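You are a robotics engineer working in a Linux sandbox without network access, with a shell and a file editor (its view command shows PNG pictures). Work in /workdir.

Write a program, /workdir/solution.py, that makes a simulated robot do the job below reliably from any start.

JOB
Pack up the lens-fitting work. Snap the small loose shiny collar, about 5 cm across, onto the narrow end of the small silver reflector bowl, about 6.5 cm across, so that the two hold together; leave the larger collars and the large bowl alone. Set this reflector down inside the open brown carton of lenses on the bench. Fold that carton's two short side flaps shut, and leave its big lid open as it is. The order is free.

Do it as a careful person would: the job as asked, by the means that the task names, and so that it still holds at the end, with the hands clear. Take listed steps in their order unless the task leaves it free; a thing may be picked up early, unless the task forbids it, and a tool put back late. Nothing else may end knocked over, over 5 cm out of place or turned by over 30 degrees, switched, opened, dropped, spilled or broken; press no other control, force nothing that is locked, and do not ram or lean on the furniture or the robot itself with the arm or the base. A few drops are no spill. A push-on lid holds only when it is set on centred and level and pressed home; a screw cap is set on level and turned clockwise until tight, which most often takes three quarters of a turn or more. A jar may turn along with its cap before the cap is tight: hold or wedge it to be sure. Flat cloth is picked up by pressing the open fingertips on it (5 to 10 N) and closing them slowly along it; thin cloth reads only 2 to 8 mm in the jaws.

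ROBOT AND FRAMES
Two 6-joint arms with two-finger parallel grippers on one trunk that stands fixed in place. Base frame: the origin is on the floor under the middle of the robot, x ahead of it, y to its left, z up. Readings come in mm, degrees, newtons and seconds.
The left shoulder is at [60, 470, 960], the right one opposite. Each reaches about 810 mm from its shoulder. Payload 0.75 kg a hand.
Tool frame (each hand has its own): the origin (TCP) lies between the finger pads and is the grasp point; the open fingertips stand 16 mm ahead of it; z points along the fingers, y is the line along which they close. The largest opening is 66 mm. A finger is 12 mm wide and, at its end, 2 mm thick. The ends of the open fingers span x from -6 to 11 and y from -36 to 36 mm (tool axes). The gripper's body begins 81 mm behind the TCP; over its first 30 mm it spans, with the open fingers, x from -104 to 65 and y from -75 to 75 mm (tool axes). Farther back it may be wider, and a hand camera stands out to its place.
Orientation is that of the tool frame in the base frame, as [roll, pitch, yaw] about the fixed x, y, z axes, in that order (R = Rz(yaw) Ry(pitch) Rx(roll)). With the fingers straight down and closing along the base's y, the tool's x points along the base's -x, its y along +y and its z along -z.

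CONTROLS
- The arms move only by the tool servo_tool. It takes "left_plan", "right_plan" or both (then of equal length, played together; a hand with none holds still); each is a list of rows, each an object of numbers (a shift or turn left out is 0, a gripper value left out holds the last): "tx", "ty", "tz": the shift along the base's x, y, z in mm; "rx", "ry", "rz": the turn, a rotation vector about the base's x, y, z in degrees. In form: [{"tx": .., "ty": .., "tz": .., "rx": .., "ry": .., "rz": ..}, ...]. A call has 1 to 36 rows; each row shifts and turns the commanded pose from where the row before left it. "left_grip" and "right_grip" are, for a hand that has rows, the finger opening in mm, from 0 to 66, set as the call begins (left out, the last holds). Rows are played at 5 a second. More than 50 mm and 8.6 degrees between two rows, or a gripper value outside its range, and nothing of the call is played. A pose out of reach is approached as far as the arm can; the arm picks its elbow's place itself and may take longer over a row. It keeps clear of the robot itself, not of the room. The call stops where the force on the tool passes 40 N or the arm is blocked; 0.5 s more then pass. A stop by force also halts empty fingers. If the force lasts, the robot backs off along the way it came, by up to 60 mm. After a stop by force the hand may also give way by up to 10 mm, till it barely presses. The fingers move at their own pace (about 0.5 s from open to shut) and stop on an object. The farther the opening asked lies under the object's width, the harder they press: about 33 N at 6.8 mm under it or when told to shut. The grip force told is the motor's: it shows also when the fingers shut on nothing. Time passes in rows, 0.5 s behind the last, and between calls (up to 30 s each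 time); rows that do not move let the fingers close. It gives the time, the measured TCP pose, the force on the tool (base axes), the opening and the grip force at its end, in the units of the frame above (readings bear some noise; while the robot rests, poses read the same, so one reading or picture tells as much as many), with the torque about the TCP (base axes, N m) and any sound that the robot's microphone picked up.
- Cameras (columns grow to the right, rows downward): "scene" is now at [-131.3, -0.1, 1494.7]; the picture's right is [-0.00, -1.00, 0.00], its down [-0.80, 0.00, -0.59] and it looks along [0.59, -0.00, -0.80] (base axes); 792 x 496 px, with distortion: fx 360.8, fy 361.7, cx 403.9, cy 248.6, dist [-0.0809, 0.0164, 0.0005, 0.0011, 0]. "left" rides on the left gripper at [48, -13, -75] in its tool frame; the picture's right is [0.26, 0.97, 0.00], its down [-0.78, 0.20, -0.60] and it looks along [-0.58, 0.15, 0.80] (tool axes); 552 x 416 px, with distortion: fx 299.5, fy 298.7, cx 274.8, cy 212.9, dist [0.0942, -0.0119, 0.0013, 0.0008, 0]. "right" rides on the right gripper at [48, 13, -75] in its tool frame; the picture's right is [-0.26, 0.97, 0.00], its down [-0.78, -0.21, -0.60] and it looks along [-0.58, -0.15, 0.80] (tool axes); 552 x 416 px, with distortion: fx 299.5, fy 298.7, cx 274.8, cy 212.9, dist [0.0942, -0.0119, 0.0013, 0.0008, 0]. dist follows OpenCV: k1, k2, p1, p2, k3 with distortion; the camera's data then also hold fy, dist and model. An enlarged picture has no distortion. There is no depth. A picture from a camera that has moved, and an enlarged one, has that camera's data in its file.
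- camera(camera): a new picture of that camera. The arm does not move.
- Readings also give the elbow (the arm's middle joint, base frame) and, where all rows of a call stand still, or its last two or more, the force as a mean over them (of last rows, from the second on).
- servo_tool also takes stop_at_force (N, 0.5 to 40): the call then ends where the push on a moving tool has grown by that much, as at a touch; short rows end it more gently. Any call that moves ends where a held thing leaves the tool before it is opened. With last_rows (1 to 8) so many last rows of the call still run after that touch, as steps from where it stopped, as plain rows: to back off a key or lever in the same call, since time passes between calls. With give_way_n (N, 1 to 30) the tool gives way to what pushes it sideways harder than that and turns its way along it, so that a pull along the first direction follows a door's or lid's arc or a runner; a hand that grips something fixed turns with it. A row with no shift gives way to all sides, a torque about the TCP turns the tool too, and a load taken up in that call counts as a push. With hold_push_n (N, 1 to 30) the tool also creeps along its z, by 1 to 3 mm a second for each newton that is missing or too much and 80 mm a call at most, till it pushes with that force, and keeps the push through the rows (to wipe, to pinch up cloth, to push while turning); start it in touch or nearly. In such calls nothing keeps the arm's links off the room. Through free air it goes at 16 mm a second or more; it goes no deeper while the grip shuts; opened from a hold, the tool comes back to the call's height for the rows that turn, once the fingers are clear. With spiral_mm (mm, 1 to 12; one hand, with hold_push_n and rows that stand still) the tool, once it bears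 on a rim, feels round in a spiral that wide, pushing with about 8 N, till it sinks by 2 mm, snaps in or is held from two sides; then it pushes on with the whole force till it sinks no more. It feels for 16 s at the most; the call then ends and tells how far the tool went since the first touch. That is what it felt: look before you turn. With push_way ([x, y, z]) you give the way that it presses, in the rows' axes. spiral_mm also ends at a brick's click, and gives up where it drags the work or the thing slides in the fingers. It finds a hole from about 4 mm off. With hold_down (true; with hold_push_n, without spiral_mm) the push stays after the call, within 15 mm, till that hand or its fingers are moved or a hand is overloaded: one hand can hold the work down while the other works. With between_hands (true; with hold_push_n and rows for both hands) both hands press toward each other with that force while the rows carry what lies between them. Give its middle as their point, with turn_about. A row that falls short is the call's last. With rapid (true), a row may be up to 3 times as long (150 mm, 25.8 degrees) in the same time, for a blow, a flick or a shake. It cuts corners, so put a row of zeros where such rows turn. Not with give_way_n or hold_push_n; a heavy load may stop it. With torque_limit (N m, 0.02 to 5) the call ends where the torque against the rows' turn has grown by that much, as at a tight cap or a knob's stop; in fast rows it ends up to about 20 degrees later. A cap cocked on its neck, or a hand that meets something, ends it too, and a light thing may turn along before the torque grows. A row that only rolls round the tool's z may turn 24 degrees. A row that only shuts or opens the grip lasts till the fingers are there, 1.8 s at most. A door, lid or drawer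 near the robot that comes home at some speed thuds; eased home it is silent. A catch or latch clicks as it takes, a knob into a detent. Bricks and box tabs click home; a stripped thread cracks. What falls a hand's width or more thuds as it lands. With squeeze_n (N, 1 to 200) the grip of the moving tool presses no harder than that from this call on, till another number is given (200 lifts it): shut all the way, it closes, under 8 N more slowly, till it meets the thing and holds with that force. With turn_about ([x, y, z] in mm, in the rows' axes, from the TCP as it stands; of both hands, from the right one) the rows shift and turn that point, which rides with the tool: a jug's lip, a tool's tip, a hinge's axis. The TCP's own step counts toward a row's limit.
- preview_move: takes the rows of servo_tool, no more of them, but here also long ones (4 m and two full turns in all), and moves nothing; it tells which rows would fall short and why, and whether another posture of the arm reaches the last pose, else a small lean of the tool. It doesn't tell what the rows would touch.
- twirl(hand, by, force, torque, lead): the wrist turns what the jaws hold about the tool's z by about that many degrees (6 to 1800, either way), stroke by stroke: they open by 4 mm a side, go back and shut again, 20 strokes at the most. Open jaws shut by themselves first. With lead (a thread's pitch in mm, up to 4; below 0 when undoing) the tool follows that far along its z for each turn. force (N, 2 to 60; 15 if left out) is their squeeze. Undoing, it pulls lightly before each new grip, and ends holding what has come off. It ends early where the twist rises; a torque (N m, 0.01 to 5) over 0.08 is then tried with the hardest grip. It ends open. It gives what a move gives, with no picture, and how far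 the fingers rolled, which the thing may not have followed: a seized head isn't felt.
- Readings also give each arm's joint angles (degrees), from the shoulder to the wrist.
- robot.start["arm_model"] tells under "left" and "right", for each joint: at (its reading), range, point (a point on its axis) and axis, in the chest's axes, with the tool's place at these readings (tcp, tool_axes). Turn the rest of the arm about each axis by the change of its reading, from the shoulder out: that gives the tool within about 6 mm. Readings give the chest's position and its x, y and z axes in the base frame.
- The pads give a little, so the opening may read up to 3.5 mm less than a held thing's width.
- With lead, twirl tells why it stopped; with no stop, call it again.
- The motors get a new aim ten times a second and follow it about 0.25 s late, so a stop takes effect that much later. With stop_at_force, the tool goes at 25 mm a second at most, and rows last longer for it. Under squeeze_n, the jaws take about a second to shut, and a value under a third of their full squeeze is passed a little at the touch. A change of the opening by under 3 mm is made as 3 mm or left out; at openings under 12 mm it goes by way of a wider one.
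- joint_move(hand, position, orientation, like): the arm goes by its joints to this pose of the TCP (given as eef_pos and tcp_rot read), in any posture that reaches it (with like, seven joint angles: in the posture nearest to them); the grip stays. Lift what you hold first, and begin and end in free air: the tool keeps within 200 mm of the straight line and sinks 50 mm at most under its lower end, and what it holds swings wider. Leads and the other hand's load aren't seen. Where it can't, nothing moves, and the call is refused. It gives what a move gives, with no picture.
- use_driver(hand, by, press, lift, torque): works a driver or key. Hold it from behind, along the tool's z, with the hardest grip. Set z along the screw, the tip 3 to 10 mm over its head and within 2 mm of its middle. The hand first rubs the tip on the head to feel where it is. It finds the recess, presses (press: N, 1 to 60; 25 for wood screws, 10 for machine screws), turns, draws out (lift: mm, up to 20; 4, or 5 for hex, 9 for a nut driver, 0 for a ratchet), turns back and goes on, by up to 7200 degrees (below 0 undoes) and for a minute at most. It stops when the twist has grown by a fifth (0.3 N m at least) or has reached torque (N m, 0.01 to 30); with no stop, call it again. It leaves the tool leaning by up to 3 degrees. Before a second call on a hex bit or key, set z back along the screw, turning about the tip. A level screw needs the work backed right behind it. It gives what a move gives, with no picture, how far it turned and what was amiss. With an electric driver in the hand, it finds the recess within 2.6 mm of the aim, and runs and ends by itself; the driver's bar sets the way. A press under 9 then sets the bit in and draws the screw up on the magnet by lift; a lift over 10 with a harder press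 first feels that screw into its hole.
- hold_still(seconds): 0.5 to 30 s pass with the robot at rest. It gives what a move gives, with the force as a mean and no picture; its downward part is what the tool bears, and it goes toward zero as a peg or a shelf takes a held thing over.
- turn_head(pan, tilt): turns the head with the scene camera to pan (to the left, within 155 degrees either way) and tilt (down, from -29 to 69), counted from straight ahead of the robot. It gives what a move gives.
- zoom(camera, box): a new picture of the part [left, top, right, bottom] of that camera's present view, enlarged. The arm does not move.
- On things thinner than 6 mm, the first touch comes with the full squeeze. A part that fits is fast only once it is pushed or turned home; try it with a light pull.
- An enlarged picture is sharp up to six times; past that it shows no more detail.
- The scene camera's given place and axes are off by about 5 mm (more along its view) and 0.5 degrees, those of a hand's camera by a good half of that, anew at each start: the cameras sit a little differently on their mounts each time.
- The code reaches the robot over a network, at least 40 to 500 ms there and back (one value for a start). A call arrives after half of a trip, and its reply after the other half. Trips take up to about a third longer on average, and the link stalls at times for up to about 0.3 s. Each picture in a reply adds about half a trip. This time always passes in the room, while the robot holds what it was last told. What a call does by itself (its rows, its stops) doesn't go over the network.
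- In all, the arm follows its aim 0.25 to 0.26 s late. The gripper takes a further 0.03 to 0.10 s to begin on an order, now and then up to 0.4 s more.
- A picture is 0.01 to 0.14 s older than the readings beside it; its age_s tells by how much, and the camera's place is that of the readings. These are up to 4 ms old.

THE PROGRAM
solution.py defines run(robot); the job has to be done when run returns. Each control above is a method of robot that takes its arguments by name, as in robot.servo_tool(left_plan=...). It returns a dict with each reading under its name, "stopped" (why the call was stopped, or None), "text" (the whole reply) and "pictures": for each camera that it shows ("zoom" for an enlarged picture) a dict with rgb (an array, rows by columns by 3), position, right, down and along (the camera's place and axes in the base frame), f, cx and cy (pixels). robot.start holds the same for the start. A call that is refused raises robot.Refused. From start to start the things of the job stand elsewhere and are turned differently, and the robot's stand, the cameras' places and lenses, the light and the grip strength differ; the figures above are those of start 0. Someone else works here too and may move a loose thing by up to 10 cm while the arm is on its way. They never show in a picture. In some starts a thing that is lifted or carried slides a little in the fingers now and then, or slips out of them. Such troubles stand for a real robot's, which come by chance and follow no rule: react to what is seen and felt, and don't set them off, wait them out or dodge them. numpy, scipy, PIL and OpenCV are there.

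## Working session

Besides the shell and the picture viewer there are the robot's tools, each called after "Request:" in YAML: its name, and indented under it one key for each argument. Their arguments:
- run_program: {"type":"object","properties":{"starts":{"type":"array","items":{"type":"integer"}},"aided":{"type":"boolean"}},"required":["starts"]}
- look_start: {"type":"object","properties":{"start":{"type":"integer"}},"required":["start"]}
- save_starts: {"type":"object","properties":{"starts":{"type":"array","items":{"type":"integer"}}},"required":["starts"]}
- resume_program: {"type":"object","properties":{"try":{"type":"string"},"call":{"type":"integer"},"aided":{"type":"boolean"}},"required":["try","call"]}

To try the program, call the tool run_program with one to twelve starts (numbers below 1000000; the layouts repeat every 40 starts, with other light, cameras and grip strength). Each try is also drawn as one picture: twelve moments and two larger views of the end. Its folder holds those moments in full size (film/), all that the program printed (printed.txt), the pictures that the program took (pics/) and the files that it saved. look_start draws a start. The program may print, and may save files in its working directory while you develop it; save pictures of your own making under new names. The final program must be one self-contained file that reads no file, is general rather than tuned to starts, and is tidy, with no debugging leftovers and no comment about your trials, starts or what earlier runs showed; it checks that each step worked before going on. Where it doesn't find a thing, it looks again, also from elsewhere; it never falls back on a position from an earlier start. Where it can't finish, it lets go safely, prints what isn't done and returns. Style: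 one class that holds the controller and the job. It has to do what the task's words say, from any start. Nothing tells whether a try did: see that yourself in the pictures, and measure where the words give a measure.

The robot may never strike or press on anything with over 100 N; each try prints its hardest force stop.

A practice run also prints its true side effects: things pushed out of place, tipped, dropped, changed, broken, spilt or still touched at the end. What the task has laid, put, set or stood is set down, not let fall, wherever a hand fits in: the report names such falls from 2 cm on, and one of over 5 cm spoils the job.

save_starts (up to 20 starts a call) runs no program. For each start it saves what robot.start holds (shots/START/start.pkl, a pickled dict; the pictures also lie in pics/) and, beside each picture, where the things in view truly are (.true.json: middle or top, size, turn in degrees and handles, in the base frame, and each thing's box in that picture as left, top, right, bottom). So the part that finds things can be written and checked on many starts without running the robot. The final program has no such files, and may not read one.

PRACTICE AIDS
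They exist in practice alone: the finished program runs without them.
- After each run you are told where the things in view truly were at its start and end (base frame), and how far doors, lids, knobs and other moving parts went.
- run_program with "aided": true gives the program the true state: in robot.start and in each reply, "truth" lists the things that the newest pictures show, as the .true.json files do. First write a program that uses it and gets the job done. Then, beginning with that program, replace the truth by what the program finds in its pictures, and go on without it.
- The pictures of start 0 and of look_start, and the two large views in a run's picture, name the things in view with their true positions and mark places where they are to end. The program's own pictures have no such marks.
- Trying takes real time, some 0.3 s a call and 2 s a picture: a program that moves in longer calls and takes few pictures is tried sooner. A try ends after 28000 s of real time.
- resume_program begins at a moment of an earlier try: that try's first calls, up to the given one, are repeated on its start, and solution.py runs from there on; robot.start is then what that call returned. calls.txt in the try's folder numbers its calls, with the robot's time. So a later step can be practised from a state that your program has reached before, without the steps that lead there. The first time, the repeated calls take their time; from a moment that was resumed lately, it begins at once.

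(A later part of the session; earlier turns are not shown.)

Request:
run_program:
  starts: [74,46,45]
  aided: true

```text
start 74: the program ran to its end; ended at 180 s after 117 calls; force stops 0; side effects: none; picture: runs/030_start74/film.png
truly, at the start (base frame, mm): reflector bowl middle [702.0, 198.0, 776.0], turned -68.0 degrees; lens carton top [462.0, -68.0, 764.0], turned -90.0 degrees; right dust flap middle [428.0, -255.0, 870.0], turned to 196.1 degrees (shut 0.0, open 190.0); left dust flap middle [495.0, 121.0, 869.0], turned to 193.4 degrees (shut 0.0, open 190.0); lens carton lid middle [330.0, -44.0, 819.0], turned to 232.2 degrees (shut 0.0, open 190.0); tuck flap middle [263.0, -33.0, 754.0], turned to 38.0 degrees (shut 0.0, open 100.0); lens carton middle [462.0, -68.0, 820.0], turned -100.0 degrees; tissue paper middle [434.0, -50.0, 786.0], its own corners [[410.0, -20.0, 779.0], [407.0, -75.0, 792.0], [457.0, -77.0, 796.0], [460.0, -22.0, 780.0]], 100% lying open; tissue paper middle [470.0, -110.0, 793.0], its own corners [[427.0, -94.0, 793.0], [444.0, -148.0, 792.0], [512.0, -126.0, 791.0], [495.0, -72.0, 793.0]], 100% lying open; tissue paper middle [470.0, -160.0, 790.0], its own corners [[425.0, -136.0, 798.0], [431.0, -182.0, 770.0], [515.0, -185.0, 785.0], [509.0, -129.0, 788.0]], 92% lying open; tissue paper middle [473.0, -166.0, 794.0], its own corners [[437.0, -136.0, 799.0], [430.0, -187.0, 788.0], [509.0, -192.0, 778.0], [516.0, -146.0, 800.0]], 94% lying open; tissue paper middle [487.0, -25.0, 786.0], its own corners [[444.0, 13.0, 784.0], [438.0, -47.0, 800.0], [531.0, -63.0, 790.0], [538.0, 1.0, 785.0]], 96% lying open; tissue paper middle [494.0, -26.0, 790.0], its own corners [[489.0, 25.0, 788.0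], [442.0, -23.0, 790.0], [500.0, -75.0, 793.0], [546.0, -30.0, 785.0]], 99% lying open; lens middle [511.0, -101.0, 790.0], turned -21.0 degrees; lens middle [511.0, -104.0, 787.0], turned -67.0 degrees; tissue paper middle [488.0, -20.0, 782.0], its own corners [[432.0, -7.0, 778.0], [463.0, -66.0, 799.0], [545.0, -35.0, 784.0], [514.0, 29.0, 774.0]], 99% lying open
truly, at the end (base frame, mm): reflector bowl middle [510.0, 335.0, 776.0], turned -75.0 degrees; right dust flap middle [428.0, -254.0, 870.0], turned to 196.9 degrees (shut 0.0, open 190.0); left dust flap middle [480.0, 38.0, 880.0], turned to -0.0 degrees (shut 0.0, open 190.0); reflector collar middle [460.0, 260.0, 774.0], turned -90.0 degrees; large reflector collar middle [712.0, 483.0, 780.0], turned -28.0 degrees; large reflector collar middle [568.0, 602.0, 780.0], turned -22.0 degrees; right direction switch middle [504.0, -418.0, 1143.0], slid to -0.0 (shut 0.0, open 10.0); electric screwdriver middle [526.0, -405.0, 1085.0], turned -60.0 degrees; right start lever middle [538.0, -426.0, 1057.0], turned to -0.0 degrees (shut 0.0, open 4.0); right torque collar middle [525.0, -405.0, 971.0], turned to 60.0 degrees (shut 0.0, open 200.0); large reflector collar middle [738.0, 572.0, 780.0], turned -42.0 degrees; right driver bit middle [524.0, -405.0, 917.0], turned to -0.0 degrees (shut 0.0, open 360.0); large reflector bowl middle [632.0, 678.0, 782.0], turned -42.0 degrees; tissue paper middle [488.0, -20.0, 782.0], its own corners [[432.0, -7.0, 778.0], [463.0, -66.0, 799.0], [545.0, -35.0, 784.0], [514.0, 29.0, 774.0]], 99% lying open; tissue paper middle [487.0, -25.0, 786.0], its own corners [[444.0, 13.0, 784.0], [438.0, -47.0, 800.0], [531.0, -63.0, 790.0], [538.0, 1.0, 785.0]], 96%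 lying open; tissue paper middle [494.0, -26.0, 790.0], its own corners [[489.0, 25.0, 788.0], [442.0, -23.0, 790.0], [500.0, -75.0, 793.0], [546.0, -30.0, 785.0]], 99% lying open
truly, parts that move: right dust flap turns from 0 (shut) to 190 (open) degrees: 196.1 at the start, 196.1 to 196.9 on the way, 196.9 at the end; left dust flap turns from 0 (shut) to 190 (open) degrees: 193.4 at the start, -0 to 193.4 on the way, -0 at the end; lens carton lid turns from 0 (shut) to 190 (open) degrees: 232.2 at the start, 232.2 to 232.8 on the way, 232.8 at the end; tuck flap turns from 0 (shut) to 100 (open) degrees: 38 at the start, 38 to 38 on the way, 38 at the end; right direction switch slides from 0 (shut) to 10 (open) mm: -0 at the start, -0 to -0 on the way, -0 at the end; right torque collar turns from 0 (shut) to 200 (open) degrees: 60 at the start, 60 to 60 on the way, 60 at the end; right driver bit turns from 0 (shut) to 360 (open) degrees: -0 at the start, -0 to -0 on the way, -0 at the end; right start lever turns from 0 (shut) to 4 (open) degrees: -0 at the start, -0 to -0 on the way, -0 at the end

start 46: the program ran to its end; ended at 206 s after 111 calls; force stops 0; side effects: none; picture: runs/030_start46/film.png
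truly, at the start (base frame, mm): reflector bowl middle [639.0, 116.0, 776.0], turned 166.0 degrees; lens carton top [462.0, -68.0, 764.0], turned -90.0 degrees; right dust flap middle [428.0, -255.0, 870.0], turned to 196.1 degrees (shut 0.0, open 190.0); left dust flap middle [495.0, 121.0, 869.0], turned to 193.4 degrees (shut 0.0, open 190.0); lens carton lid middle [330.0, -44.0, 819.0], turned to 232.2 degrees (shut 0.0, open 190.0); tuck flap middle [263.0, -33.0, 754.0], turned to 38.0 degrees (shut 0.0, open 100.0); lens carton middle [462.0, -68.0, 820.0], turned -100.0 degrees; tissue paper middle [434.0, -50.0, 786.0], its own corners [[410.0, -20.0, 779.0], [407.0, -75.0, 792.0], [457.0, -77.0, 796.0], [460.0, -22.0, 780.0]], 100% lying open; tissue paper middle [470.0, -110.0, 793.0], its own corners [[427.0, -94.0, 793.0], [444.0, -148.0, 792.0], [512.0, -126.0, 791.0], [495.0, -72.0, 793.0]], 100% lying open; tissue paper middle [470.0, -160.0, 790.0], its own corners [[425.0, -136.0, 798.0], [431.0, -182.0, 770.0], [515.0, -185.0, 785.0], [509.0, -129.0, 788.0]], 92% lying open; tissue paper middle [473.0, -166.0, 794.0], its own corners [[437.0, -136.0, 799.0], [430.0, -187.0, 788.0], [509.0, -192.0, 778.0], [516.0, -146.0, 800.0]], 94% lying open; reflector collar middle [460.0, 260.0, 774.0], turned -90.0 degrees; lens middle [455.0, -143.0, 772.0], turned -63.0 degrees; tissue paper middle [487.0, -25.0, 786.0], its own corners [[444.0, 13.0, 784.0], [438.0, -47.0, 800.0], [531.0, -63.0, 790.0], [538.0, 1.0, 785.0]], 96% lying open; tissue paper middle [494.0, -26.0, 790.0], its own corners [[489.0, 25.0, 788.0], [442.0, -23.0, 790.0], [500.0, -75.0, 793.0], [546.0, -30.0, 785.0]], 99% lying open; tissue paper middle [488.0, -20.0, 782.0], its own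 corners [[432.0, -7.0, 778.0], [463.0, -66.0, 799.0], [545.0, -35.0, 784.0], [514.0, 29.0, 774.0]], 99% lying open
truly, at the end (base frame, mm): reflector bowl middle [521.0, 355.0, 776.0], turned 168.0 degrees; right dust flap middle [428.0, -255.0, 870.0], turned to 197.0 degrees (shut 0.0, open 190.0); left dust flap middle [480.0, 38.0, 880.0], turned to -0.0 degrees (shut 0.0, open 190.0); tissue paper middle [510.0, 256.0, 762.0], its own corners [[501.0, 253.0, 764.0], [506.0, 247.0, 760.0], [519.0, 258.0, 760.0], [513.0, 265.0, 760.0]], 100% lying open; reflector collar middle [460.0, 260.0, 774.0], turned -90.0 degrees; large reflector collar middle [712.0, 483.0, 780.0], turned -28.0 degrees; right direction switch middle [504.0, -418.0, 1143.0], slid to -0.0 (shut 0.0, open 10.0); electric screwdriver middle [526.0, -405.0, 1085.0], turned -60.0 degrees; right start lever middle [538.0, -426.0, 1057.0], turned to -0.0 degrees (shut 0.0, open 4.0); large reflector collar middle [738.0, 572.0, 780.0], turned -42.0 degrees; right torque collar middle [525.0, -405.0, 971.0], turned to 60.0 degrees (shut 0.0, open 200.0); lens middle [538.0, 41.0, 765.0], turned -77.0 degrees; lens middle [536.0, 40.0, 768.0], turned -52.0 degrees; right driver bit middle [524.0, -405.0, 917.0], turned to -0.0 degrees (shut 0.0, open 360.0); large reflector bowl middle [632.0, 678.0, 782.0], turned -42.0 degrees; tissue paper middle [488.0, -20.0, 782.0], its own corners [[432.0, -7.0, 778.0], [463.0, -66.0, 799.0], [545.0, -35.0, 784.0], [514.0, 29.0, 774.0]], 99% lying open
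truly, parts that move: right dust flap turns from 0 (shut) to 190 (open) degrees: 196.1 at the start, 196.1 to 197 on the way, 197 at the end; left dust flap turns from 0 (shut) to 190 (open) degrees: 193.4 at the start, -0 to 193.4 on the way, -0 at the end; lens carton lid turns from 0 (shut) to 190 (open) degrees: 232.2 at the start, 232.2 to 232.9 on the way, 232.9 at the end; tuck flap turns from 0 (shut) to 100 (open) degrees: 38 at the start, 38 to 38 on the way, 38 at the end; right direction switch slides from 0 (shut) to 10 (open) mm: -0 at the start, -0 to -0 on the way, -0 at the end; right driver bit turns from 0 (shut) to 360 (open) degrees: -0 at the start, -0 to -0 on the way, -0 at the end; right torque collar turns from 0 (shut) to 200 (open) degrees: 60 at the start, 60 to 60 on the way, 60 at the end; right start lever turns from 0 (shut) to 4 (open) degrees: -0 at the start, -0 to -0 on the way, -0 at the end

start 45: the program ran to its end; ended at 186 s after 107 calls; force stops 0; side effects: none; picture: runs/030_start45/film.png
truly, at the start (base frame, mm): reflector bowl middle [651.0, 177.0, 776.0], turned 21.0 degrees; lens carton top [462.0, -68.0, 764.0], turned -90.0 degrees; right dust flap middle [428.0, -255.0, 870.0], turned to 196.1 degrees (shut 0.0, open 190.0); left dust flap middle [495.0, 121.0, 869.0], turned to 193.4 degrees (shut 0.0, open 190.0); lens carton lid middle [330.0, -44.0, 819.0], turned to 232.2 degrees (shut 0.0, open 190.0); tuck flap middle [263.0, -33.0, 754.0], turned to 38.0 degrees (shut 0.0, open 100.0); lens carton middle [462.0, -67.0, 820.0], turned -100.0 degrees; tissue paper middle [434.0, -49.0, 786.0], its own corners [[410.0, -20.0, 779.0], [407.0, -75.0, 792.0], [457.0, -77.0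, 796.0], [460.0, -22.0, 780.0]], 100% lying open; tissue paper middle [470.0, -110.0, 793.0], its own corners [[427.0, -94.0, 793.0], [444.0, -148.0, 792.0], [512.0, -125.0, 791.0], [495.0, -72.0, 793.0]], 100% lying open; tissue paper middle [473.0, -166.0, 794.0], its own corners [[437.0, -136.0, 799.0], [430.0, -187.0, 788.0], [509.0, -192.0, 778.0], [516.0, -145.0, 800.0]], 94% lying open; tissue paper middle [470.0, -160.0, 790.0], its own corners [[425.0, -136.0, 798.0], [431.0, -182.0, 770.0], [515.0, -185.0, 785.0], [509.0, -129.0, 788.0]], 92% lying open; yellow screwdriver middle [562.0, 841.0, 771.0], turned 12.0 degrees; right direction switch middle [504.0, -418.0, 1143.0], slid to -0.0 (shut 0.0, open 10.0); large reflector collar middle [568.0, 602.0, 780.0], turned -22.0 degrees; electric screwdriver middle [526.0, -405.0, 1085.0], turned -60.0 degrees; lens middle [511.0, -101.0, 790.0], turned -21.0 degrees
truly, at the end (base frame, mm): reflector bowl middle [523.0, 334.0, 776.0], turned -16.0 degrees; right dust flap middle [428.0, -254.0, 870.0], turned to 196.9 degrees (shut 0.0, open 190.0); left dust flap middle [480.0, 38.0, 880.0], turned to -0.0 degrees (shut 0.0, open 190.0); tissue paper middle [510.0, 256.0, 762.0], its own corners [[501.0, 253.0, 764.0], [506.0, 247.0, 760.0], [519.0, 259.0, 760.0], [513.0, 265.0, 760.0]], 100% lying open; reflector collar middle [460.0, 260.0, 774.0], turned -90.0 degrees; large reflector collar middle [712.0, 483.0, 780.0], turned -28.0 degrees; large reflector collar middle [568.0, 602.0, 780.0], turned -22.0 degrees; right direction switch middle [504.0, -418.0, 1143.0], slid to -0.0 (shut 0.0, open 10.0); electric screwdriver middle [526.0, -405.0, 1085.0], turned -60.0 degrees; right start lever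 middle [538.0, -426.0, 1057.0], turned to -0.0 degrees (shut 0.0, open 4.0); right torque collar middle [525.0, -405.0, 971.0], turned to 60.0 degrees (shut 0.0, open 200.0); large reflector collar middle [738.0, 572.0, 780.0], turned -42.0 degrees; right driver bit middle [525.0, -405.0, 917.0], turned to -0.0 degrees (shut 0.0, open 360.0); large reflector bowl middle [632.0, 678.0, 782.0], turned -42.0 degrees; tissue paper middle [488.0, -20.0, 782.0], its own corners [[432.0, -7.0, 778.0], [463.0, -66.0, 799.0], [545.0, -35.0, 784.0], [514.0, 29.0, 774.0]], 99% lying open; tissue paper middle [487.0, -24.0, 786.0], its own corners [[444.0, 13.0, 784.0], [438.0, -47.0, 800.0], [531.0, -63.0, 790.0], [538.0, 1.0, 785.0]], 96% lying open
truly, parts that move: right dust flap turns from 0 (shut) to 190 (open) degrees: 196.1 at the start, 196.1 to 196.9 on the way, 196.9 at the end; left dust flap turns from 0 (shut) to 190 (open) degrees: 193.4 at the start, -0 to 193.4 on the way, -0 at the end; lens carton lid turns from 0 (shut) to 190 (open) degrees: 232.2 at the start, 232.2 to 232.8 on the way, 232.8 at the end; tuck flap turns from 0 (shut) to 100 (open) degrees: 38 at the start, 38 to 38 on the way, 38 at the end; right direction switch slides from 0 (shut) to 10 (open) mm: -0 at the start, -0 to -0 on the way, -0 at the end; right torque collar turns from 0 (shut) to 200 (open) degrees: 60 at the start, 60 to 60 on the way, 60 at the end; right driver bit turns from 0 (shut) to 360 (open) degrees: -0 at the start, -0 to -0 on the way, -0 at the end; right start lever turns from 0 (shut) to 4 (open) degrees: -0 at the start, -0 to -0 on the way, -0 at the end
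```

```bash
cd /workdir && wc -l vis.py job.py dev.py && cat vis.py
```

```text
  252 vis.py
  732 job.py
   62 dev.py
 1046 total
import numpy as np
from scipy.ndimage import gaussian_filter, map_coordinates, maximum_filter
from scipy.spatial.transform import Rotation as Rot

UP = np.array([0.0, 0.0, 1.0])
LEVEL = Rot.identity()

# Round parts, measured from their foot. A ring is (radius, height, offset of a rolled edge's outline, +1 where it gets
# brighter outward and 0 where that depends on what it mirrors). The body's discs (radius, height) hide what is behind.
BOWL = dict(name='bowl', pad=16.0, squeeze=7,
            rings=[(23.1, 24.1, -1.55, 1), (23.1, 24.1, 1.3, 0), (34.8, 1.7, 0, -1), (32.7, 2.0, 0, 1)],
            body=[(32, 6), (30.5, 12), (28, 18), (25.5, 24)])
BOWL_BY_CLIPS = dict(BOWL, pad=27.0, squeeze=15)
COLLAR = dict(name='collar', pad=10.0, squeeze=35,
              rings=[(25.85, 13.2, -0.72, 1), (25.85, 13.2, 0.68, 0), (7.8, 27.5, 0, 1), (9.0, 27.5, 0, 0),
                     (26.7, 0, 0, 0)],
              body=[(26.7, 0), (26.7, 6), (26.7, 13), (16.5, 17), (14, 22), (11.5, 27)])
SEAT = 25.5
REFLECTOR = dict(name='reflector', pad=SEAT + 8, squeeze=25,
                 rings=[(r, z + SEAT, *rest) for r, z, *rest in COLLAR['rings']] + BOWL['rings'][2:],
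                 body=BOWL['body'] + [(r, z + SEAT) for r, z in COLLAR['body']])
PACKED = dict(REFLECTOR, rings=REFLECTOR['rings'][:1] + [(*ring[:3], 0) for ring in REFLECTOR['rings'][1:]])
CLIP_RADIUS, CLIP_WIDTH, CLIP_TOP = 28.3, 6.0, 32.5
FINGER_OUTLINE = np.array([(10.4, 37.6, 6), (8.5, 33, 16), (-1.6, 33, 16), (-5.6, 34, 6)])
BENCH, RIM, HALF_DEPTH, HINGE, FLAP = 760.0, 881.5, 83.0, 150.0, 88.0
FLAP_OPEN = 195.0


def unit(vectors):
    return vectors / np.linalg.norm(vectors, axis=-1, keepdims=True)


def yawed(degrees):
    return Rot.from_euler('z', degrees, degrees=True)


def project(pic, points):
    rays = points - pic['position']
    depth = rays @ pic['along']
    return pic['cx'] + pic['f'] * (rays @ pic['right']) / depth, pic['cy'] + pic['f'] * (rays @ pic['down']) / depth


def sample(pic, image, points):
    col, row = project(pic, points)
    return map_coordinates(image, [row, col], order=1, cval=np.nan)


def grey(pic):
    return pic['rgb'].mean(2)


def brownness(pic):
    rgb = pic['rgb'] + 6.0
    return 200 * np.clip((rgb[..., 0] - rgb[..., 2]) / (rgb[..., 0] + rgb[..., 2]), 0.05, 0.3)


def blurred(pic, image, point, mm):
    return gaussian_filter(image, max(0.6, mm * pic['f'] / np.linalg.norm(point - pic['position'])))


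def discs(shape, foot, rot):
    return [(foot + rot.apply([0, 0, z]), r) for r, z in shape['body']]


def in_sight(points, eye, cover):
    clear = np.ones(len(points), bool)
    for centre, radius in cover:
        share = (centre[2] - points[:, 2]) / (eye[2] - points[:, 2])
        clear &= (share < 0) | (np.linalg.norm(points + share[:, None] * (eye - points) - centre, axis=1) > radius)
    return clear


def ring_edges(shape, foot, rot, eye, cover=(), spacing=2.5):
    """Visible edge points of a round part, their outward normals, and each one's sign and ring number."""
    local_eye = rot.inv().apply(eye - foot)
    edges = []
    for number, (radius, height, offset, sign) in enumerate(shape['rings']):
        angle = np.linspace(0, 2 * np.pi, int(2 * np.pi * max(radius, 15) / spacing), endpoint=False)
        radial = np.c_[np.cos(angle), np.sin(angle), 0 * angle]
        points = radius * radial + height * UP
        normals = unit(np.cross(np.cross(UP, radial), local_eye - points))
        points += offset * normals
        seen = in_sight(points, local_eye, [(z * UP, r) for r, z in shape['body'] if z > height + 2])
        points = foot + rot.apply(points)
        seen &= in_sight(points, eye, cover)
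        edges.append((points[seen], rot.apply(normals)[seen], np.full(seen.sum(), sign), np.full(seen.sum(), number)))
    return [np.concatenate(part) for part in zip(*edges)]


def line_edges(lines, foot, rot, eye, spacing):
    """Edge points along straight lines that have the brighter side on their left, as the eye sees them."""
    edges = []
    for number, (start, end) in enumerate(lines):
        start, end = foot + rot.apply(start), foot + rot.apply(end)
        points = np.linspace(start, end, int(np.linalg.norm(end - start) / spacing) + 4)[1:-1]
        edges.append((points, unit(np.cross(eye - points, end - start)), np.ones(len(points)), np.full(len(points), number)))
    return [np.concatenate(part) for part in zip(*edges)]


def flap_lines(side, angle):
    """The three free edges of a side flap, anticlockwise round it as seen from above."""
    reach = FLAP * np.array([0, -side * np.cos(np.radians(angle)), np.sin(np.radians(angle))])
    corners = np.array([(78, side * HINGE, 0), (66, side * HINGE, 0) + reach,
                        (-66, side * HINGE, 0) + reach, (-74, side * HINGE, 0)])
    corners = corners if reach[1] > 0 else corners[::-1]
    return list(zip(corners, corners[1:]))


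def carton_lines(flaps):
    """Where the carton's brown ends, about the middle of its rim, with the brown on each line's left."""
    lid = np.array([-55, 0, -71])
    far_right, far_left, near_left, near_right = (
        np.array([u * HALF_DEPTH, v * (HINGE + 1), 0]) for u, v in ((1, -1), (1, 1), (-1, 1), (-1, -1)))
    lines = [(far_right, far_left), (near_left, near_left + lid), (near_right + lid, near_right),
             (near_right * [1, 0.4, 1], near_left * [1, 0.4, 1])]
    for side, rim in ((1, (far_left, near_left)), (-1, (near_right, far_right))):
        lines += flap_lines(side, flaps[side]) if flaps[side] > 90 else [rim]
    return lines


def contrast(pic, image, edges, shifts, width, limit):
    """How well the edges that have a sign match the picture when moved by each of the shifts."""
    points, normals, signs, numbers = edges
    scores = []
    for number in np.unique(numbers[signs != 0]):
        own = numbers == number
        at, step = points[own] + shifts[:, None], width * signs[own, None] * normals[own]
        rise = sample(pic, image, at + step) - sample(pic, image, at - step)
        scores.append(np.nan_to_num(np.clip(rise / limit, -1, 1)).mean(1))
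    return np.mean(scores, 0) + np.min(scores, 0) if scores else np.zeros(len(shifts))


def refine(pic, image, edges_at, foot, rot, freedom, windows, clear):
    """Fit a pose to the picture's edges, and tell the share of the model's edges that are there.

    freedom is the doubt in x, y, z (mm) and about them (degrees); a step of clear in the image is a full edge.
    Mirroring parts show many false edges, so many poses at once settle on their nearest ones and the best wins."""
    weight = 1 / np.r_[freedom[:3], np.radians(freedom[3:])] ** 2
    moved, match = np.zeros(6), 0.0
    for window in windows:
        points, normals, signs, _ = edges_at(foot, rot)
        offsets, index = np.linspace(-window, window, 61), np.arange(len(points))
        profile = np.stack([sample(pic, blurred(pic, layer, foot, window / 20), points[:, None] + offsets[:, None] * normals[:, None])
                            for layer in np.moveaxis(np.atleast_3d(image), 2, 0)])
        shown = np.isfinite(profile[0]).all(1).sum()
        if shown < 15:
            return foot, rot, 0.0
        rise = np.nan_to_num(np.roll(profile, -2, 2) - np.roll(profile, 2, 2))
        rise = np.where(signs[:, None] == 0, np.sqrt((rise ** 2).mean(0)), signs[:, None] * rise.mean(0))
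        peaks = np.where(rise == maximum_filter(rise, (1, 5)), np.clip(rise / clear, 0, 1), 0)
        peaks[:, [0, 1, 2, -3, -2, -1]] = 0
        rows = np.c_[normals, np.cross(points - foot, normals)]
        scatter = np.linalg.inv(rows.T @ rows / len(rows) / (window / 5) ** 2 + np.diag(weight))
        changes = np.random.default_rng(0).multivariate_normal(np.zeros(6), scatter, 150)
        for spread in window / np.array([6, 10, 14]):
            pull = peaks[:, None] * np.exp(-((offsets[:, None] - offsets) / spread) ** 2 / 2)
            target, fit = offsets[pull.argmax(2)], pull.max(2)
            for _ in range(3):
                slot = np.clip(np.rint((changes @ rows.T / window + 1) * 30), 0, 60).astype(int)
                trust = fit[index, slot] / spread ** 2 / 5
                changes = np.linalg.solve((rows.T * trust[:, None]) @ rows + np.diag(weight),
                                          ((trust * target[index, slot]) @ rows - weight * moved)[..., None])[..., 0]
        matches = fit[index, slot].sum(1) / max(shown, 0.6 * len(points))
        best = np.argmax(matches - 0.01 * (moved + changes) ** 2 @ weight)
        moved, match = moved + changes[best], matches[best]
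        foot, rot = foot + changes[best, :3], Rot.from_rotvec(changes[best, 3:]) * rot
    return foot, rot, match


def grid(*axes):
    return np.stack(np.meshgrid(*axes, indexing='ij'), -1)


def candidates(pic, shape, centre, span, heights=(0,), rot=LEVEL, cover=(), count=3):
    """The likeliest places of a round part within the span (x, y) of the centre."""
    shifts = grid(np.arange(-span[0], span[0] + 1, 1.5), np.arange(-span[1], span[1] + 1, 1.5), heights)
    edges = ring_edges(shape, centre, rot, pic['position'], cover, 6)
    image = np.log(blurred(pic, grey(pic), centre, 0.8) + 10)
    score = contrast(pic, image, edges, shifts.reshape(-1, 3), 1.4, 0.3).reshape(shifts.shape[:3])
    peaks = score == maximum_filter(score, (15, 15, 9))
    return centre + shifts[peaks][np.argsort(-score[peaks])[:count]]


def fit_part(pic, shape, foot, rot, freedom, cover=()):
    return refine(pic, np.log(pic['rgb'] + 20.0), lambda f, r: ring_edges(shape, f, r, pic['position'], cover),
                  foot, rot, freedom, (5, 4, 3), 0.08)


def fit_loose(pic, shape, foot, rot, span, cover=()):
    """Fit a part that may have tipped, or slid by up to the span, from the given pose."""
    freedom, middle = (3, 3, 3, 5, 5, 0.01), rot.apply([0, 0, shape['body'][-1][1] / 2])
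    fits = [fit_part(pic, shape, foot, rot, freedom, cover)]
    for tip, headings in ((0, 1), (12, 6), (24, 12)):
        if max(fit[2] for fit in fits) > 0.5:
            break
        for heading in np.linspace(0, 360, headings, endpoint=False):
            turn = Rot.from_rotvec(yawed(heading).apply([tip, 0, 0]), degrees=True)
            guess = candidates(pic, shape, foot + middle - turn.apply(middle), (span, span), (-8, 0), turn * rot, cover, 1)[0]
            fits.append(fit_part(pic, shape, guess, turn * rot, (6, 6, 8, 6, 6, 0.01), cover))
    return max(fits, key=lambda fit: fit[2])


def clip_evidence(pic, foot, rot):
    """For each heading from 0 to 179 degrees, how well the upright edges of the bowl's two clips fit it."""
    angle = np.radians(np.arange(360))
    heights = np.linspace(CLIP_TOP - 9, CLIP_TOP - 0.5, 14)
    wall = np.c_[CLIP_RADIUS * np.cos(angle), CLIP_RADIUS * np.sin(angle), 0 * angle] + heights[:, None, None] * UP
    wall = foot + rot.apply(wall.reshape(-1, 3)).reshape(wall.shape)
    across = unit(np.cross(pic['position'] - wall, rot.apply(UP)))
    image = np.log(blurred(pic, grey(pic), foot, 0.2) + 15)
    strips = np.array([sample(pic, image, wall + offset * across) for offset in np.linspace(-1, 1, 7)])
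    rise = np.nan_to_num(strips[2:] - strips[:-2])
    side = np.abs(np.clip(rise, -0.1, 0.1).mean(1)).max(0)
    half = round(np.degrees(CLIP_WIDTH / 2 / CLIP_RADIUS))
    score = gaussian_filter(np.sqrt(np.roll(side, half) * np.roll(side, -half)), 2, mode='wrap')
    return score[:180] + score[180:]


def fit_carton(pic, flaps, guess=None):
    """The middle of the carton's rim, its turn, and how well it matches."""
    image, lines, eye = brownness(pic), carton_lines(flaps), pic['position']
    if guess is None:
        centre = eye + pic['along'] * (RIM - eye[2]) / pic['along'][2]
        shifts = grid(np.arange(-300, 301, 10), np.arange(-400, 401, 10), [0]).reshape(-1, 3)
        soft, best = blurred(pic, image, centre, 5), -np.inf
        for yaw in range(-40, 41, 4):
            score = contrast(pic, soft, line_edges(lines, centre, yawed(yaw), eye, 30), shifts, 10, 25)
            if score.max() > best:
                best, guess = score.max(), (centre + shifts[score.argmax()], yawed(yaw))
    return refine(pic, image, lambda f, r: line_edges(lines, f, r, eye, 6), *guess,
                  (50, 50, 0.01, 0.01, 0.01, 20), (40, 25), 8)


def flap_angle(pic, carton, side):
    angles = np.r_[0:20:2, 20:205:5]
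    image = np.log(blurred(pic, grey(pic), carton[0], 1.0) + 10)
    scores = []
    for angle in angles:
        points, normals = line_edges(flap_lines(side, angle), *carton, pic['position'], 4)[:2]
        rise = np.max([np.abs(sample(pic, image, points + (k + 2) * normals) - sample(pic, image, points + (k - 2) * normals))
                       for k in (-2, 0, 2)], 0)
        scores.append(np.nan_to_num(np.minimum(rise, 0.15)).mean())
    return float(angles[np.argmax(scores)])


def mount_error(pic, pos, rot):
    """How far the open fingertips seem to lie from their place, in the picture of their hand's camera."""
    outlines = (FINGER_OUTLINE[::-1], FINGER_OUTLINE * [1, -1, 1])
    lines = [line for outline in outlines for line in zip(outline, outline[1:])]
    seen, _, match = refine(pic, np.minimum(grey(pic), 90), lambda f, r: line_edges(lines, f, r, pic['position'], 1),
                            pos, rot, (4, 4, 4, 0.01, 0.01, 0.01), (12, 7, 4), 6)
    return seen - pos, match
```

```bash
cd /workdir && sed -n 1,420p job.py
```

```text
SHOULDER = {'left': np.array([60.0, 470.0, 960.0]), 'right': np.array([60.0, -470.0, 960.0])}
SIDE = {'left': 1, 'right': -1}
UPPER_ARM, FOREARM, WRIST_TO_TCP = 306.0, 300.0, 200.0
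JOINT_PLAY = np.radians([2.2, 0.8])     # what friction swallows when shoulder or elbow reverse
FINGERTIP = np.array([3.0, 0.0, 16.0])  # tool frame
PAD = np.array([3.0, 0.0, 9.0])
OPEN = 66.0
LEANS = range(0, 46, 5)
FLAP_SHUT = 8.0
SPOILED_STEPS = 10
HAND_SHAPE = np.vstack(
    [[(x * half, y * (OPEN / 2 + thick), z) for x in (-1, 0, 1) for y in (-1, 1)]
     for z, half, thick in zip(np.linspace(16, -44, 7), np.linspace(7, 27, 7), np.linspace(3, 27, 7))]
    + [grid([-34, 0, 34], [-75, -50, 0, 50, 75], [-81, -111]).reshape(-1, 3)]
    + [[(x, y, z) for x, z in ((54, -62), (65, -73), (-92, -97), (-104, -125)) for y in (-23, 23)]])


def tool(heading, lean=0.0):
    """Fingers down, leaning toward the heading, with the hand's camera on the underside."""
    return Rot.from_euler('ZY', [heading, 180 - lean], degrees=True)


def heading_of(rot):
    across = rot.apply([0, 1, 0])
    return np.degrees(np.arctan2(-across[0], across[1]))


def bearing(hand, point):
    return np.degrees(np.arctan2(*(point - SHOULDER[hand])[1::-1]))


def off_line(heading, line):
    return (heading - line + 90) % 180 - 90


def posture(hand, pos, rot):
    """The upper arm's lift and the elbow's bend, the elbow's place and the wrist's, for a pose of the tool."""
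    wrist = pos - rot.apply([0, 0, WRIST_TO_TCP])
    reach = wrist - SHOULDER[hand]
    span = min(np.linalg.norm(reach), UPPER_ARM + FOREARM - 1)
    lift = (np.arctan2(reach[2], np.hypot(*reach[:2]))
            + np.arccos((UPPER_ARM ** 2 + span ** 2 - FOREARM ** 2) / (2 * UPPER_ARM * span)))
    bend = -np.arccos((span ** 2 - UPPER_ARM ** 2 - FOREARM ** 2) / (2 * UPPER_ARM * FOREARM))
    elbow = SHOULDER[hand] + UPPER_ARM * (unit(reach * [1, 1, 0]) * np.cos(lift) + UP * np.sin(lift))
    return np.array([lift, bend]), elbow, wrist


def comfort(hand, pos, rot):
    """Positive where the arm is neither stretched nor cramped and its wrist is well bent."""
    _, elbow, wrist = posture(hand, pos, rot)
    span = np.linalg.norm(wrist - SHOULDER[hand])
    wrist_bend = np.degrees(np.arccos(unit(wrist - elbow) @ rot.apply(UP)))
    twist = abs((heading_of(rot) - bearing(hand, wrist) + 180) % 360 - 180)
    return min(575 - span, span - 240, 2 * (wrist_bend - 22), 2 * (135 - twist))


def within_reach(hand, pos, rot):
    """The position, drawn in toward the shoulder where the arm would have to stretch for it."""
    reach = pos - rot.apply([0, 0, WRIST_TO_TCP]) - SHOULDER[hand]
    return pos - unit(reach * [1, 1, 0]) * max(np.hypot(*reach[:2]) - np.sqrt(580 ** 2 - reach[2] ** 2), 0)


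class Setback(Exception):
    """A step did not work out."""


class Packer:
    """Fits the collar to the bowl with the left hand. The carton's opening is beyond that hand's reach,
    so it stands the reflector on the shut left flap, and the right hand takes it from there."""

    def __init__(self, robot):
        self.robot = robot
        self.state = robot.start
        self.slack = {hand: np.zeros(2) for hand in SIDE}
        self.skew = {hand: LEVEL for hand in SIDE}        # true orientation = skew * reading
        self.shift = {hand: np.zeros(3) for hand in SIDE}  # true position = reading + shift
        self.lens = {hand: self.mounted(hand, robot.start['pictures'][hand]) for hand in SIDE}
        self.calibrated = set()
        self.head, self.head_shift = robot.start['pictures']['scene'], np.zeros(3)
        self.carton = None
        self.flaps = {1: FLAP_OPEN, -1: FLAP_OPEN}
        self.places = {}
        self.held, self.width, self.origin = {}, 0.0, None
        self.clips, self.clip_votes = 0.0, np.zeros(180)
        self.bench_view = None
        self.registered = self.snapped = self.over_carton = self.stowed = False

    # ---- moving

    def reading(self, hand):
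        return (np.array(self.state[hand + '_eef_pos'], float),
                Rot.from_euler('xyz', self.state[hand + '_tcp_rot'], degrees=True))

    def pose(self, hand):
        pos, rot = self.reading(hand)
        return pos + self.shift[hand], self.skew[hand] * rot

    def play(self, hand, shift, turn=(0, 0, 0), pace=30.0, rest=1, **options):
        count = min(int(max(np.linalg.norm(shift) / pace, np.linalg.norm(turn) / 7)) + 1, 36 - rest)
        row = dict(zip(('tx', 'ty', 'tz', 'rx', 'ry', 'rz'), (np.r_[shift, turn] / count).tolist()))
        self.state = self.robot.servo_tool(**{hand + '_plan': [row] * count + [{'tx': 0.0}] * rest}, **options)
        lost = 'left the tool' in str(self.state['stopped']) or self.state[hand + '_opening'] < self.width - 10
        if hand in self.held and lost:
            raise Setback('the %s slipped out of the %s hand' % (self.held.pop(hand)[0]['name'], hand))

    def step(self, hand, pos, rot, pace=30.0):
        """One straight move, with the play of the joints that have to reverse added to it."""
        pos, rot = pos - self.shift[hand], self.skew[hand].inv() * rot
        here, now = self.reading(hand)
        goal, elbow, wrist = posture(hand, pos, rot)
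        need = goal - posture(hand, here, now)[0]
        extra = (np.sign(need) * JOINT_PLAY / 2 - self.slack[hand]) * np.minimum(np.abs(need) / np.radians(0.15), 1)
        axis = unit(np.cross(wrist - SHOULDER[hand], UP))
        shift = pos - here + np.cross(axis, extra[0] * (pos - SHOULDER[hand]) + extra[1] * (pos - elbow))
        self.play(hand, shift, (Rot.from_rotvec(axis * extra.sum()) * rot * now.inv()).as_rotvec(degrees=True), pace)
        missed = goal - posture(hand, *self.reading(hand))[0]
        self.slack[hand] = np.clip(self.slack[hand] + extra + missed, -JOINT_PLAY / 2, JOINT_PLAY / 2)
        if self.state['stopped']:
            self.slack[hand][:] = 0

    def move(self, hand, pos, rot, within=2.5, pace=30.0):
        stops = 0
        for _ in range(5):
            self.step(hand, pos, rot, pace)
            stops += bool(self.state['stopped'])
            if stops == 2:
                raise Setback('something is in the way of the %s hand' % hand)
            here, now = self.pose(hand)
            miss = max(np.linalg.norm(here - pos), 2 * np.degrees((now * rot.inv()).magnitude()))
            if miss < within:
                return
        if miss > within + 12:
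            raise Setback('the %s hand could not get to where it was sent' % hand)

    def rise(self, hand, height, pace=15.0):
        here, now = self.pose(hand)
        if here[2] < height - 5:
            self.move(hand, within_reach(hand, np.r_[here[:2], height], now), now, 10, pace)

    def travel(self, hand, pos, rot, height, within=2.5):
        """Go to a pose. Unless it is close by, go up first: to the height, or higher if the carton is in the way."""
        here, now = self.pose(hand)
        if np.linalg.norm((pos - here)[:2]) > 15 or (rot * now.inv()).magnitude() > np.radians(15):
            spin = heading_of(rot) - heading_of(now)
            middle = yawed(180 * (abs(spin) > 180)) * Rot.from_rotvec((rot * now.inv()).as_rotvec() / 2) * now
            legs = [((here + share * (pos - here)) * [1, 1, 0], turn) for share, turn in ((0.25, now), (0.5, middle), (0.75, rot))]
            height = max(height, pos[2])
            while self.carton and height < 980 and min(self.clearance(at + height * UP, turn, hand) for at, turn in legs) < 25:
                height += 20
            self.rise(hand, height)
            if abs(spin) > 120:
                self.step(hand, legs[1][0] + max(height, self.pose(hand)[0][2]) * UP, middle)
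            if height > pos[2] + 8:
                self.move(hand, within_reach(hand, np.r_[pos[:2], height], rot), rot, 8)
        self.move(hand, pos, rot, within, 20)

    def sink(self, hand, start):
        """Send the hand 3 mm lower, along the vertical through the start; gives the part that it did not follow."""
        before = self.pose(hand)[0]
        shift = np.r_[0.6 * (start - before)[:2], -3]
        self.play(hand, shift, pace=1.6, rest=0)
        return before + shift - self.pose(hand)[0]

    def ease_off(self, hand, lag):
        """Take back as much of the lag as presses the hand down, without lifting it."""
        low = self.pose(hand)[0][2]
        for _ in range(int(-lag[2] / 4)):
            if self.state[hand + '_contact_force'][2] < 4 or self.pose(hand)[0][2] > low + 1.5:
                break
            self.play(hand, 4 * lag / lag[2], pace=2.5, rest=0)
            self.note('td', self.pose(hand)[0][2] - low)

    def touch_down(self, hand, depth):
        """Lower the hand till it meets a force and no longer follows; the joints' friction can fake either alone."""
        start, lags = self.pose(hand)[0], []
        while (start - self.pose(hand)[0])[2] < depth:
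            lags.append(self.sink(hand, start))
            self.note('td', 3 + lags[-1][2])
            if self.state['stopped']:
                return True
            if np.sum(lags[-4:], 0)[2] < -9 and self.state[hand + '_contact_force'][2] > 10:
                self.ease_off(hand, np.sum(lags, 0))
                return True
        return False

    def fingers(self, hand, opening, squeeze=200):
        self.play(hand, np.zeros(3), rest=6, squeeze_n=squeeze, **{hand + '_grip': float(opening)})
        return self.state[hand + '_opening']

    def release(self, hand):
        self.held.pop(hand, None)
        self.fingers(hand, OPEN)

    def park(self, hand):
        """Draw a hand back out of the head's view; by the joints, if its wrist is caught straight or has tipped over."""
        place, (twist, bend) = np.array([240, 420.0 * SIDE[hand], 1080]), self.state[hand + '_joint angles'][4:6]
        if bend < 15 or abs(twist) > 160:
            self.rise(hand, 1050, 25)
            self.state = self.robot.joint_move(hand=hand, position=place.tolist(), orientation=[180, 0, 180],
                                               like=[0, 0, 0, 85, 0, 95, 0])
        elif np.linalg.norm(self.pose(hand)[0] - place) > 50:
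            self.rise(hand, 980, 25)
            self.travel(hand, place, tool(0), 0, 25)

    def at(self, u, v, z):
        """A point given along the carton's depth and length."""
        return self.carton[0] * [1, 1, 0] + self.carton[1].apply([u, v, z])

    def clearance(self, pos, rot, hand=None):
        """The least distance of the hand, and of what it holds, from the carton."""
        points = HAND_SHAPE
        if hand in self.held:
            _, foot, lie = self.held[hand]
            points = np.vstack([points, foot + lie.apply(grid([-25, 25], [-25, 25], [0]).reshape(-1, 3))])
        u, v, z = self.carton[1].inv().apply(pos + rot.apply(points) - self.carton[0]).T
        inside = np.min([HALF_DEPTH - 2 - np.abs(u), HINGE - FLAP - v, HINGE - 2 + v], 0)
        outside = np.max([u - HALF_DEPTH, -u - HALF_DEPTH + 0.8 * np.minimum(z, 0), np.abs(v) - HINGE], 0)
        aside = np.maximum(inside, outside)
        return np.where(aside > 0, np.hypot(aside, np.maximum(z, 0)), z).min()

    def plan_grip(self, hand, shape, foot, leans=LEANS, line=None, spread=90, stretch=0):
        """The best heading and lean for the hand at a part, within the spread of a line; None if none will do."""
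        best, choice = -np.inf, None
        others = [place for name, place in self.places.items() if name != shape['name']]
        for lean in leans:
            for heading in bearing(hand, foot) + np.arange(-120, 121, 4):
                rot = tool(heading, lean)
                pos = self.grip_point(shape, foot, rot)
                off = 0 if line is None else abs(off_line(heading, line))
                low = pos + rot.apply(HAND_SHAPE)
                low = low[low[:, 2] < BENCH + 45]
                poses = (pos, self.hover_point(shape, foot, rot, 45))
                room = min([min(self.clearance(at, rot) - 15, comfort(hand, at, rot) + stretch) for at in poses]
                           + [np.linalg.norm((low - place)[:, :2], axis=1).min(initial=200) - 40 for place in others])
                score = min(room, 15) - lean - 0.2 * off - 0.05 * abs(heading - bearing(hand, foot))
                if room > 0 and off <= spread and score > best:
                    best, choice = score, (heading, lean)
        return choice

    @staticmethod
    def grip_point(shape, foot, rot):
        return foot + shape['pad'] * UP - rot.apply(PAD)

    def hover_point(self, shape, foot, rot, back):
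        return self.grip_point(shape, foot, rot) - rot.apply([0, 0, back])

    # ---- seeing

    def mounted(self, hand, pic):
        """A hand camera's data in its tool's frame."""
        pos, rot = self.reading(hand)
        axes = {key: rot.inv().apply(pic[key]) for key in ('right', 'down', 'along')}
        return dict(pic, position=rot.inv().apply(pic['position'] - pos), **axes)

    def camera(self, name):
        """A camera's data, corrected by all that has been learnt about its place."""
        if name == 'scene':
            return dict(self.head, position=self.head['position'] + self.head_shift)
        lens, (pos, rot) = self.lens[name], self.pose(name)
        axes = {key: rot.apply(lens[key]) for key in ('right', 'down', 'along')}
        return dict(lens, position=pos + rot.apply(lens['position']), **axes)

    def picture(self, name, centre, radius):
        """An undistorted picture of what lies within the radius of a point."""
        camera = self.camera(name)
        size = np.array(camera['rgb'].shape[1::-1])
        half = size * np.clip(radius * camera['f'] / abs((centre - camera['position']) @ camera['along']) / size[1], 0.04, 0.5)
        middle = np.clip(project(camera, centre), half, size - half)
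        zoom = self.robot.zoom(camera=name, box=[int(edge) for edge in (*(middle - half), *(middle + half))])['pictures']['zoom']
        return dict(camera, **{key: zoom[key] for key in ('rgb', 'f', 'cx', 'cy')})

    def turn_head(self, pan, tilt):
        self.state = self.robot.turn_head(pan=pan, tilt=tilt)
        self.head = self.robot.camera(camera='scene')['pictures']['scene']

    def find_carton(self):
        """Locate the carton and read its flaps, with both hands parked."""
        for aim in (None, (8, 50), (-15, 45), (30, 45), (8, 35)):
            if aim is not None:
                self.turn_head(*aim)
                rough = fit_carton(self.picture('scene', self.head['position'] + self.head['along'], 10), self.flaps)[:2]
            elif self.carton is not None:
                rough = self.carton
            else:
                continue
            pic = self.picture('scene', rough[0] - 20 * UP, 190)
            rough = fit_carton(pic, self.flaps, rough)[:2]
            flaps = {side: flap_angle(pic, rough, side) for side in (1, -1)}
            middle, rot, match = fit_carton(pic, flaps, rough)
            self.note('carton', middle, rot, flaps, match)
            if match > 0.6:
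                self.carton, self.flaps = (middle, rot), flaps
                return
        raise Setback('the carton was not found')

    def spot(self, camera, shape, centre, span, tilt=0.01):
        """Where a camera sees a standing part within the span (x, y) of the centre, or None."""
        freedom = (15, 15, 15, tilt, tilt, 0.01)
        pic = self.picture(camera, centre, max(span) + 30)
        rough = [fit_part(pic, shape, foot, LEVEL, freedom) for foot in candidates(pic, shape, centre, span, count=5)]
        for foot, _, match in sorted(rough, key=lambda fit: -fit[2])[:2]:
            close = self.picture(camera, foot + 15 * UP, 50)
            foot, lie, match = fit_part(close, shape, foot, LEVEL, freedom)
            self.note('spot', camera, shape, close, foot, lie, match)
            if match > 0.45:
                if shape is BOWL:
                    self.clip_votes[:] = 0
                    self.see_clips(close, foot, lie)
                ray = foot - close['position']
                self.places[shape['name']] = foot + ray * (centre[2] - foot[2]) / ray[2]
                return foot
        return None

    def see_clips(self, pic, foot, lie):
        self.clip_votes += clip_evidence(pic, foot, lie)
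        self.clips = float(np.argmax(self.clip_votes))
        self.note('clips', self.clips)

    def survey(self, shape):
        """Find a part on the bench: with the head, and failing that with the left hand's camera."""
        self.bench_view = self.picture('scene', self.at(60, 380, BENCH), 220)
        for u, v in ((60, 360), (200, 100), (60, 640)):
            if self.spot('scene', shape, self.at(u, v, BENCH), (220, 220)) is not None:
                return True
        for u, v in ((130, 250), (0, 280), (130, 450)):
            middle = self.at(u, v, BENCH)
            rot = tool(bearing('left', middle), 25)
            self.travel('left', middle - rot.apply([-60, 0, 200]), rot, 0, 20)
            if self.spot('left', shape, middle, (120, 120), 4) is not None:
                return True
        return False

    def calibrate(self, hand):
        """Correct the place of a hand's camera by its view of the open fingertips."""
        if hand not in self.calibrated and self.state[hand + '_opening'] > OPEN - 0.5:
            pos, rot = self.pose(hand)
            error, match = mount_error(self.picture(hand, pos + rot.apply(FINGERTIP), 40), pos, rot)
            self.note('mount', rot.inv().apply(error), match)
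            if match > 0.75:
                self.lens[hand]['position'] = self.lens[hand]['position'] - rot.inv().apply(error)
                self.calibrated.add(hand)

    def cover(self, hand):
        """Discs that hide the view of a hand's camera: its fingers and what they hold."""
        pos, rot = self.pose(hand)
        half = self.state[hand + '_opening'] / 2
        cover = [(pos + rot.apply([2, side * (half + radius / 2), z]), radius)
                 for side in (1, -1) for z, radius in ((14, 6), (7, 8), (0, 10), (-10, 14), (-20, 17))]
        if hand in self.held:
            cover += [(centre, radius + 1.5) for centre, radius in discs(self.held[hand][0], *self.load(hand))]
        return cover

    def look(self, hand, shape, foot):
        """Locate a standing part with a hand's camera. As the part's height is known and it stands level,
        this also tells how the hand truly lies."""
        self.calibrate(hand)
        pic, cover = self.picture(hand, foot + 15 * UP, 58), self.cover(hand)
        guesses = candidates(pic, shape, foot, (27, 27), (-10, 0, 10), cover=cover)
        seen, lie, match = max((fit_part(pic, shape, guess, LEVEL, (10, 10, 15, 5, 5, 0.01), cover) for guess in guesses),
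                               key=lambda fit: fit[2])
        self.note('look', hand, shape, pic, seen, lie, match)
        if match < 0.4:
            raise Setback('the %s is not where it was seen' % shape['name'])
        if shape['name'] == 'bowl':
            self.see_clips(pic, seen, lie)
        pos = self.pose(hand)[0]
        seen = pos + lie.inv().apply(seen - pos)
        self.skew[hand] = lie.inv() * self.skew[hand]
        self.shift[hand] = self.shift[hand] + (foot[2] - seen[2]) * UP
        self.places[shape['name']] = np.r_[seen[:2], foot[2]]
        return self.places[shape['name']]

    def load(self, hand):
        """The foot and the turn of the part that a hand holds."""
        (pos, rot), (_, foot, lie) = self.pose(hand), self.held[hand]
        return pos + rot.apply(foot), rot * lie

    def see_held(self, hand, pic=None):
        """Measure anew how a part lies in the fingers. False if it cannot be made out."""
        shape, (pos, rot), (foot, lie) = self.held[hand][0], self.pose(hand), self.load(hand)
        pic = pic or self.picture(hand, foot + lie.apply([0, 0, 20]), 50)
        foot, lie, match = fit_loose(pic, shape, foot, lie, 12)
        self.note('held', hand, shape, pic, foot, lie, match)
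        if match > 0.4:
            self.held[hand] = shape, rot.inv().apply(foot - pos), rot.inv() * lie
        return match > 0.4

    # ---- handling

    def approach(self, hand, shape, foot, rot):
        """Hover over a part and locate it."""
        for _ in range(4):
            self.travel(hand, self.hover_point(shape, foot, rot, 45), rot, foot[2] + 95, 4)
            seen = self.look(hand, shape, foot)
            moved, foot = np.linalg.norm(seen - foot), seen
            if moved < 8 and np.degrees((self.pose(hand)[1] * rot.inv()).magnitude()) < 3:
                break
        return foot

    def approach_bowl(self, shape, leans, turn, spread):
        """Hover over the bowl, headed at that turn from its clips; gives the hand's heading and lean, or None."""
        for _ in range(3):
            grip = self.plan_grip('left', shape, self.places['bowl'], leans, self.clips + turn, spread)
            if grip is None:
                break
            self.approach('left', shape, self.places['bowl'], tool(*grip))
            if abs(off_line(grip[0], self.clips + turn)) <= spread + 5:
                return grip
        return None

    def pick(self, hand, shape, foot, rot):
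        foot = self.approach(hand, shape, foot, rot)
        self.move(hand, self.hover_point(shape, foot, rot, 26), rot, 2.5, 10)
        seen = self.look(hand, shape, foot)
        if np.linalg.norm(seen - foot) > 12:
            raise Setback('the %s has been moved' % shape['name'])
        self.move(hand, self.hover_point(shape, seen, rot, 15), rot, 2.5, 8)
        self.move(hand, self.grip_point(shape, seen, rot), rot, 2, 6)
```

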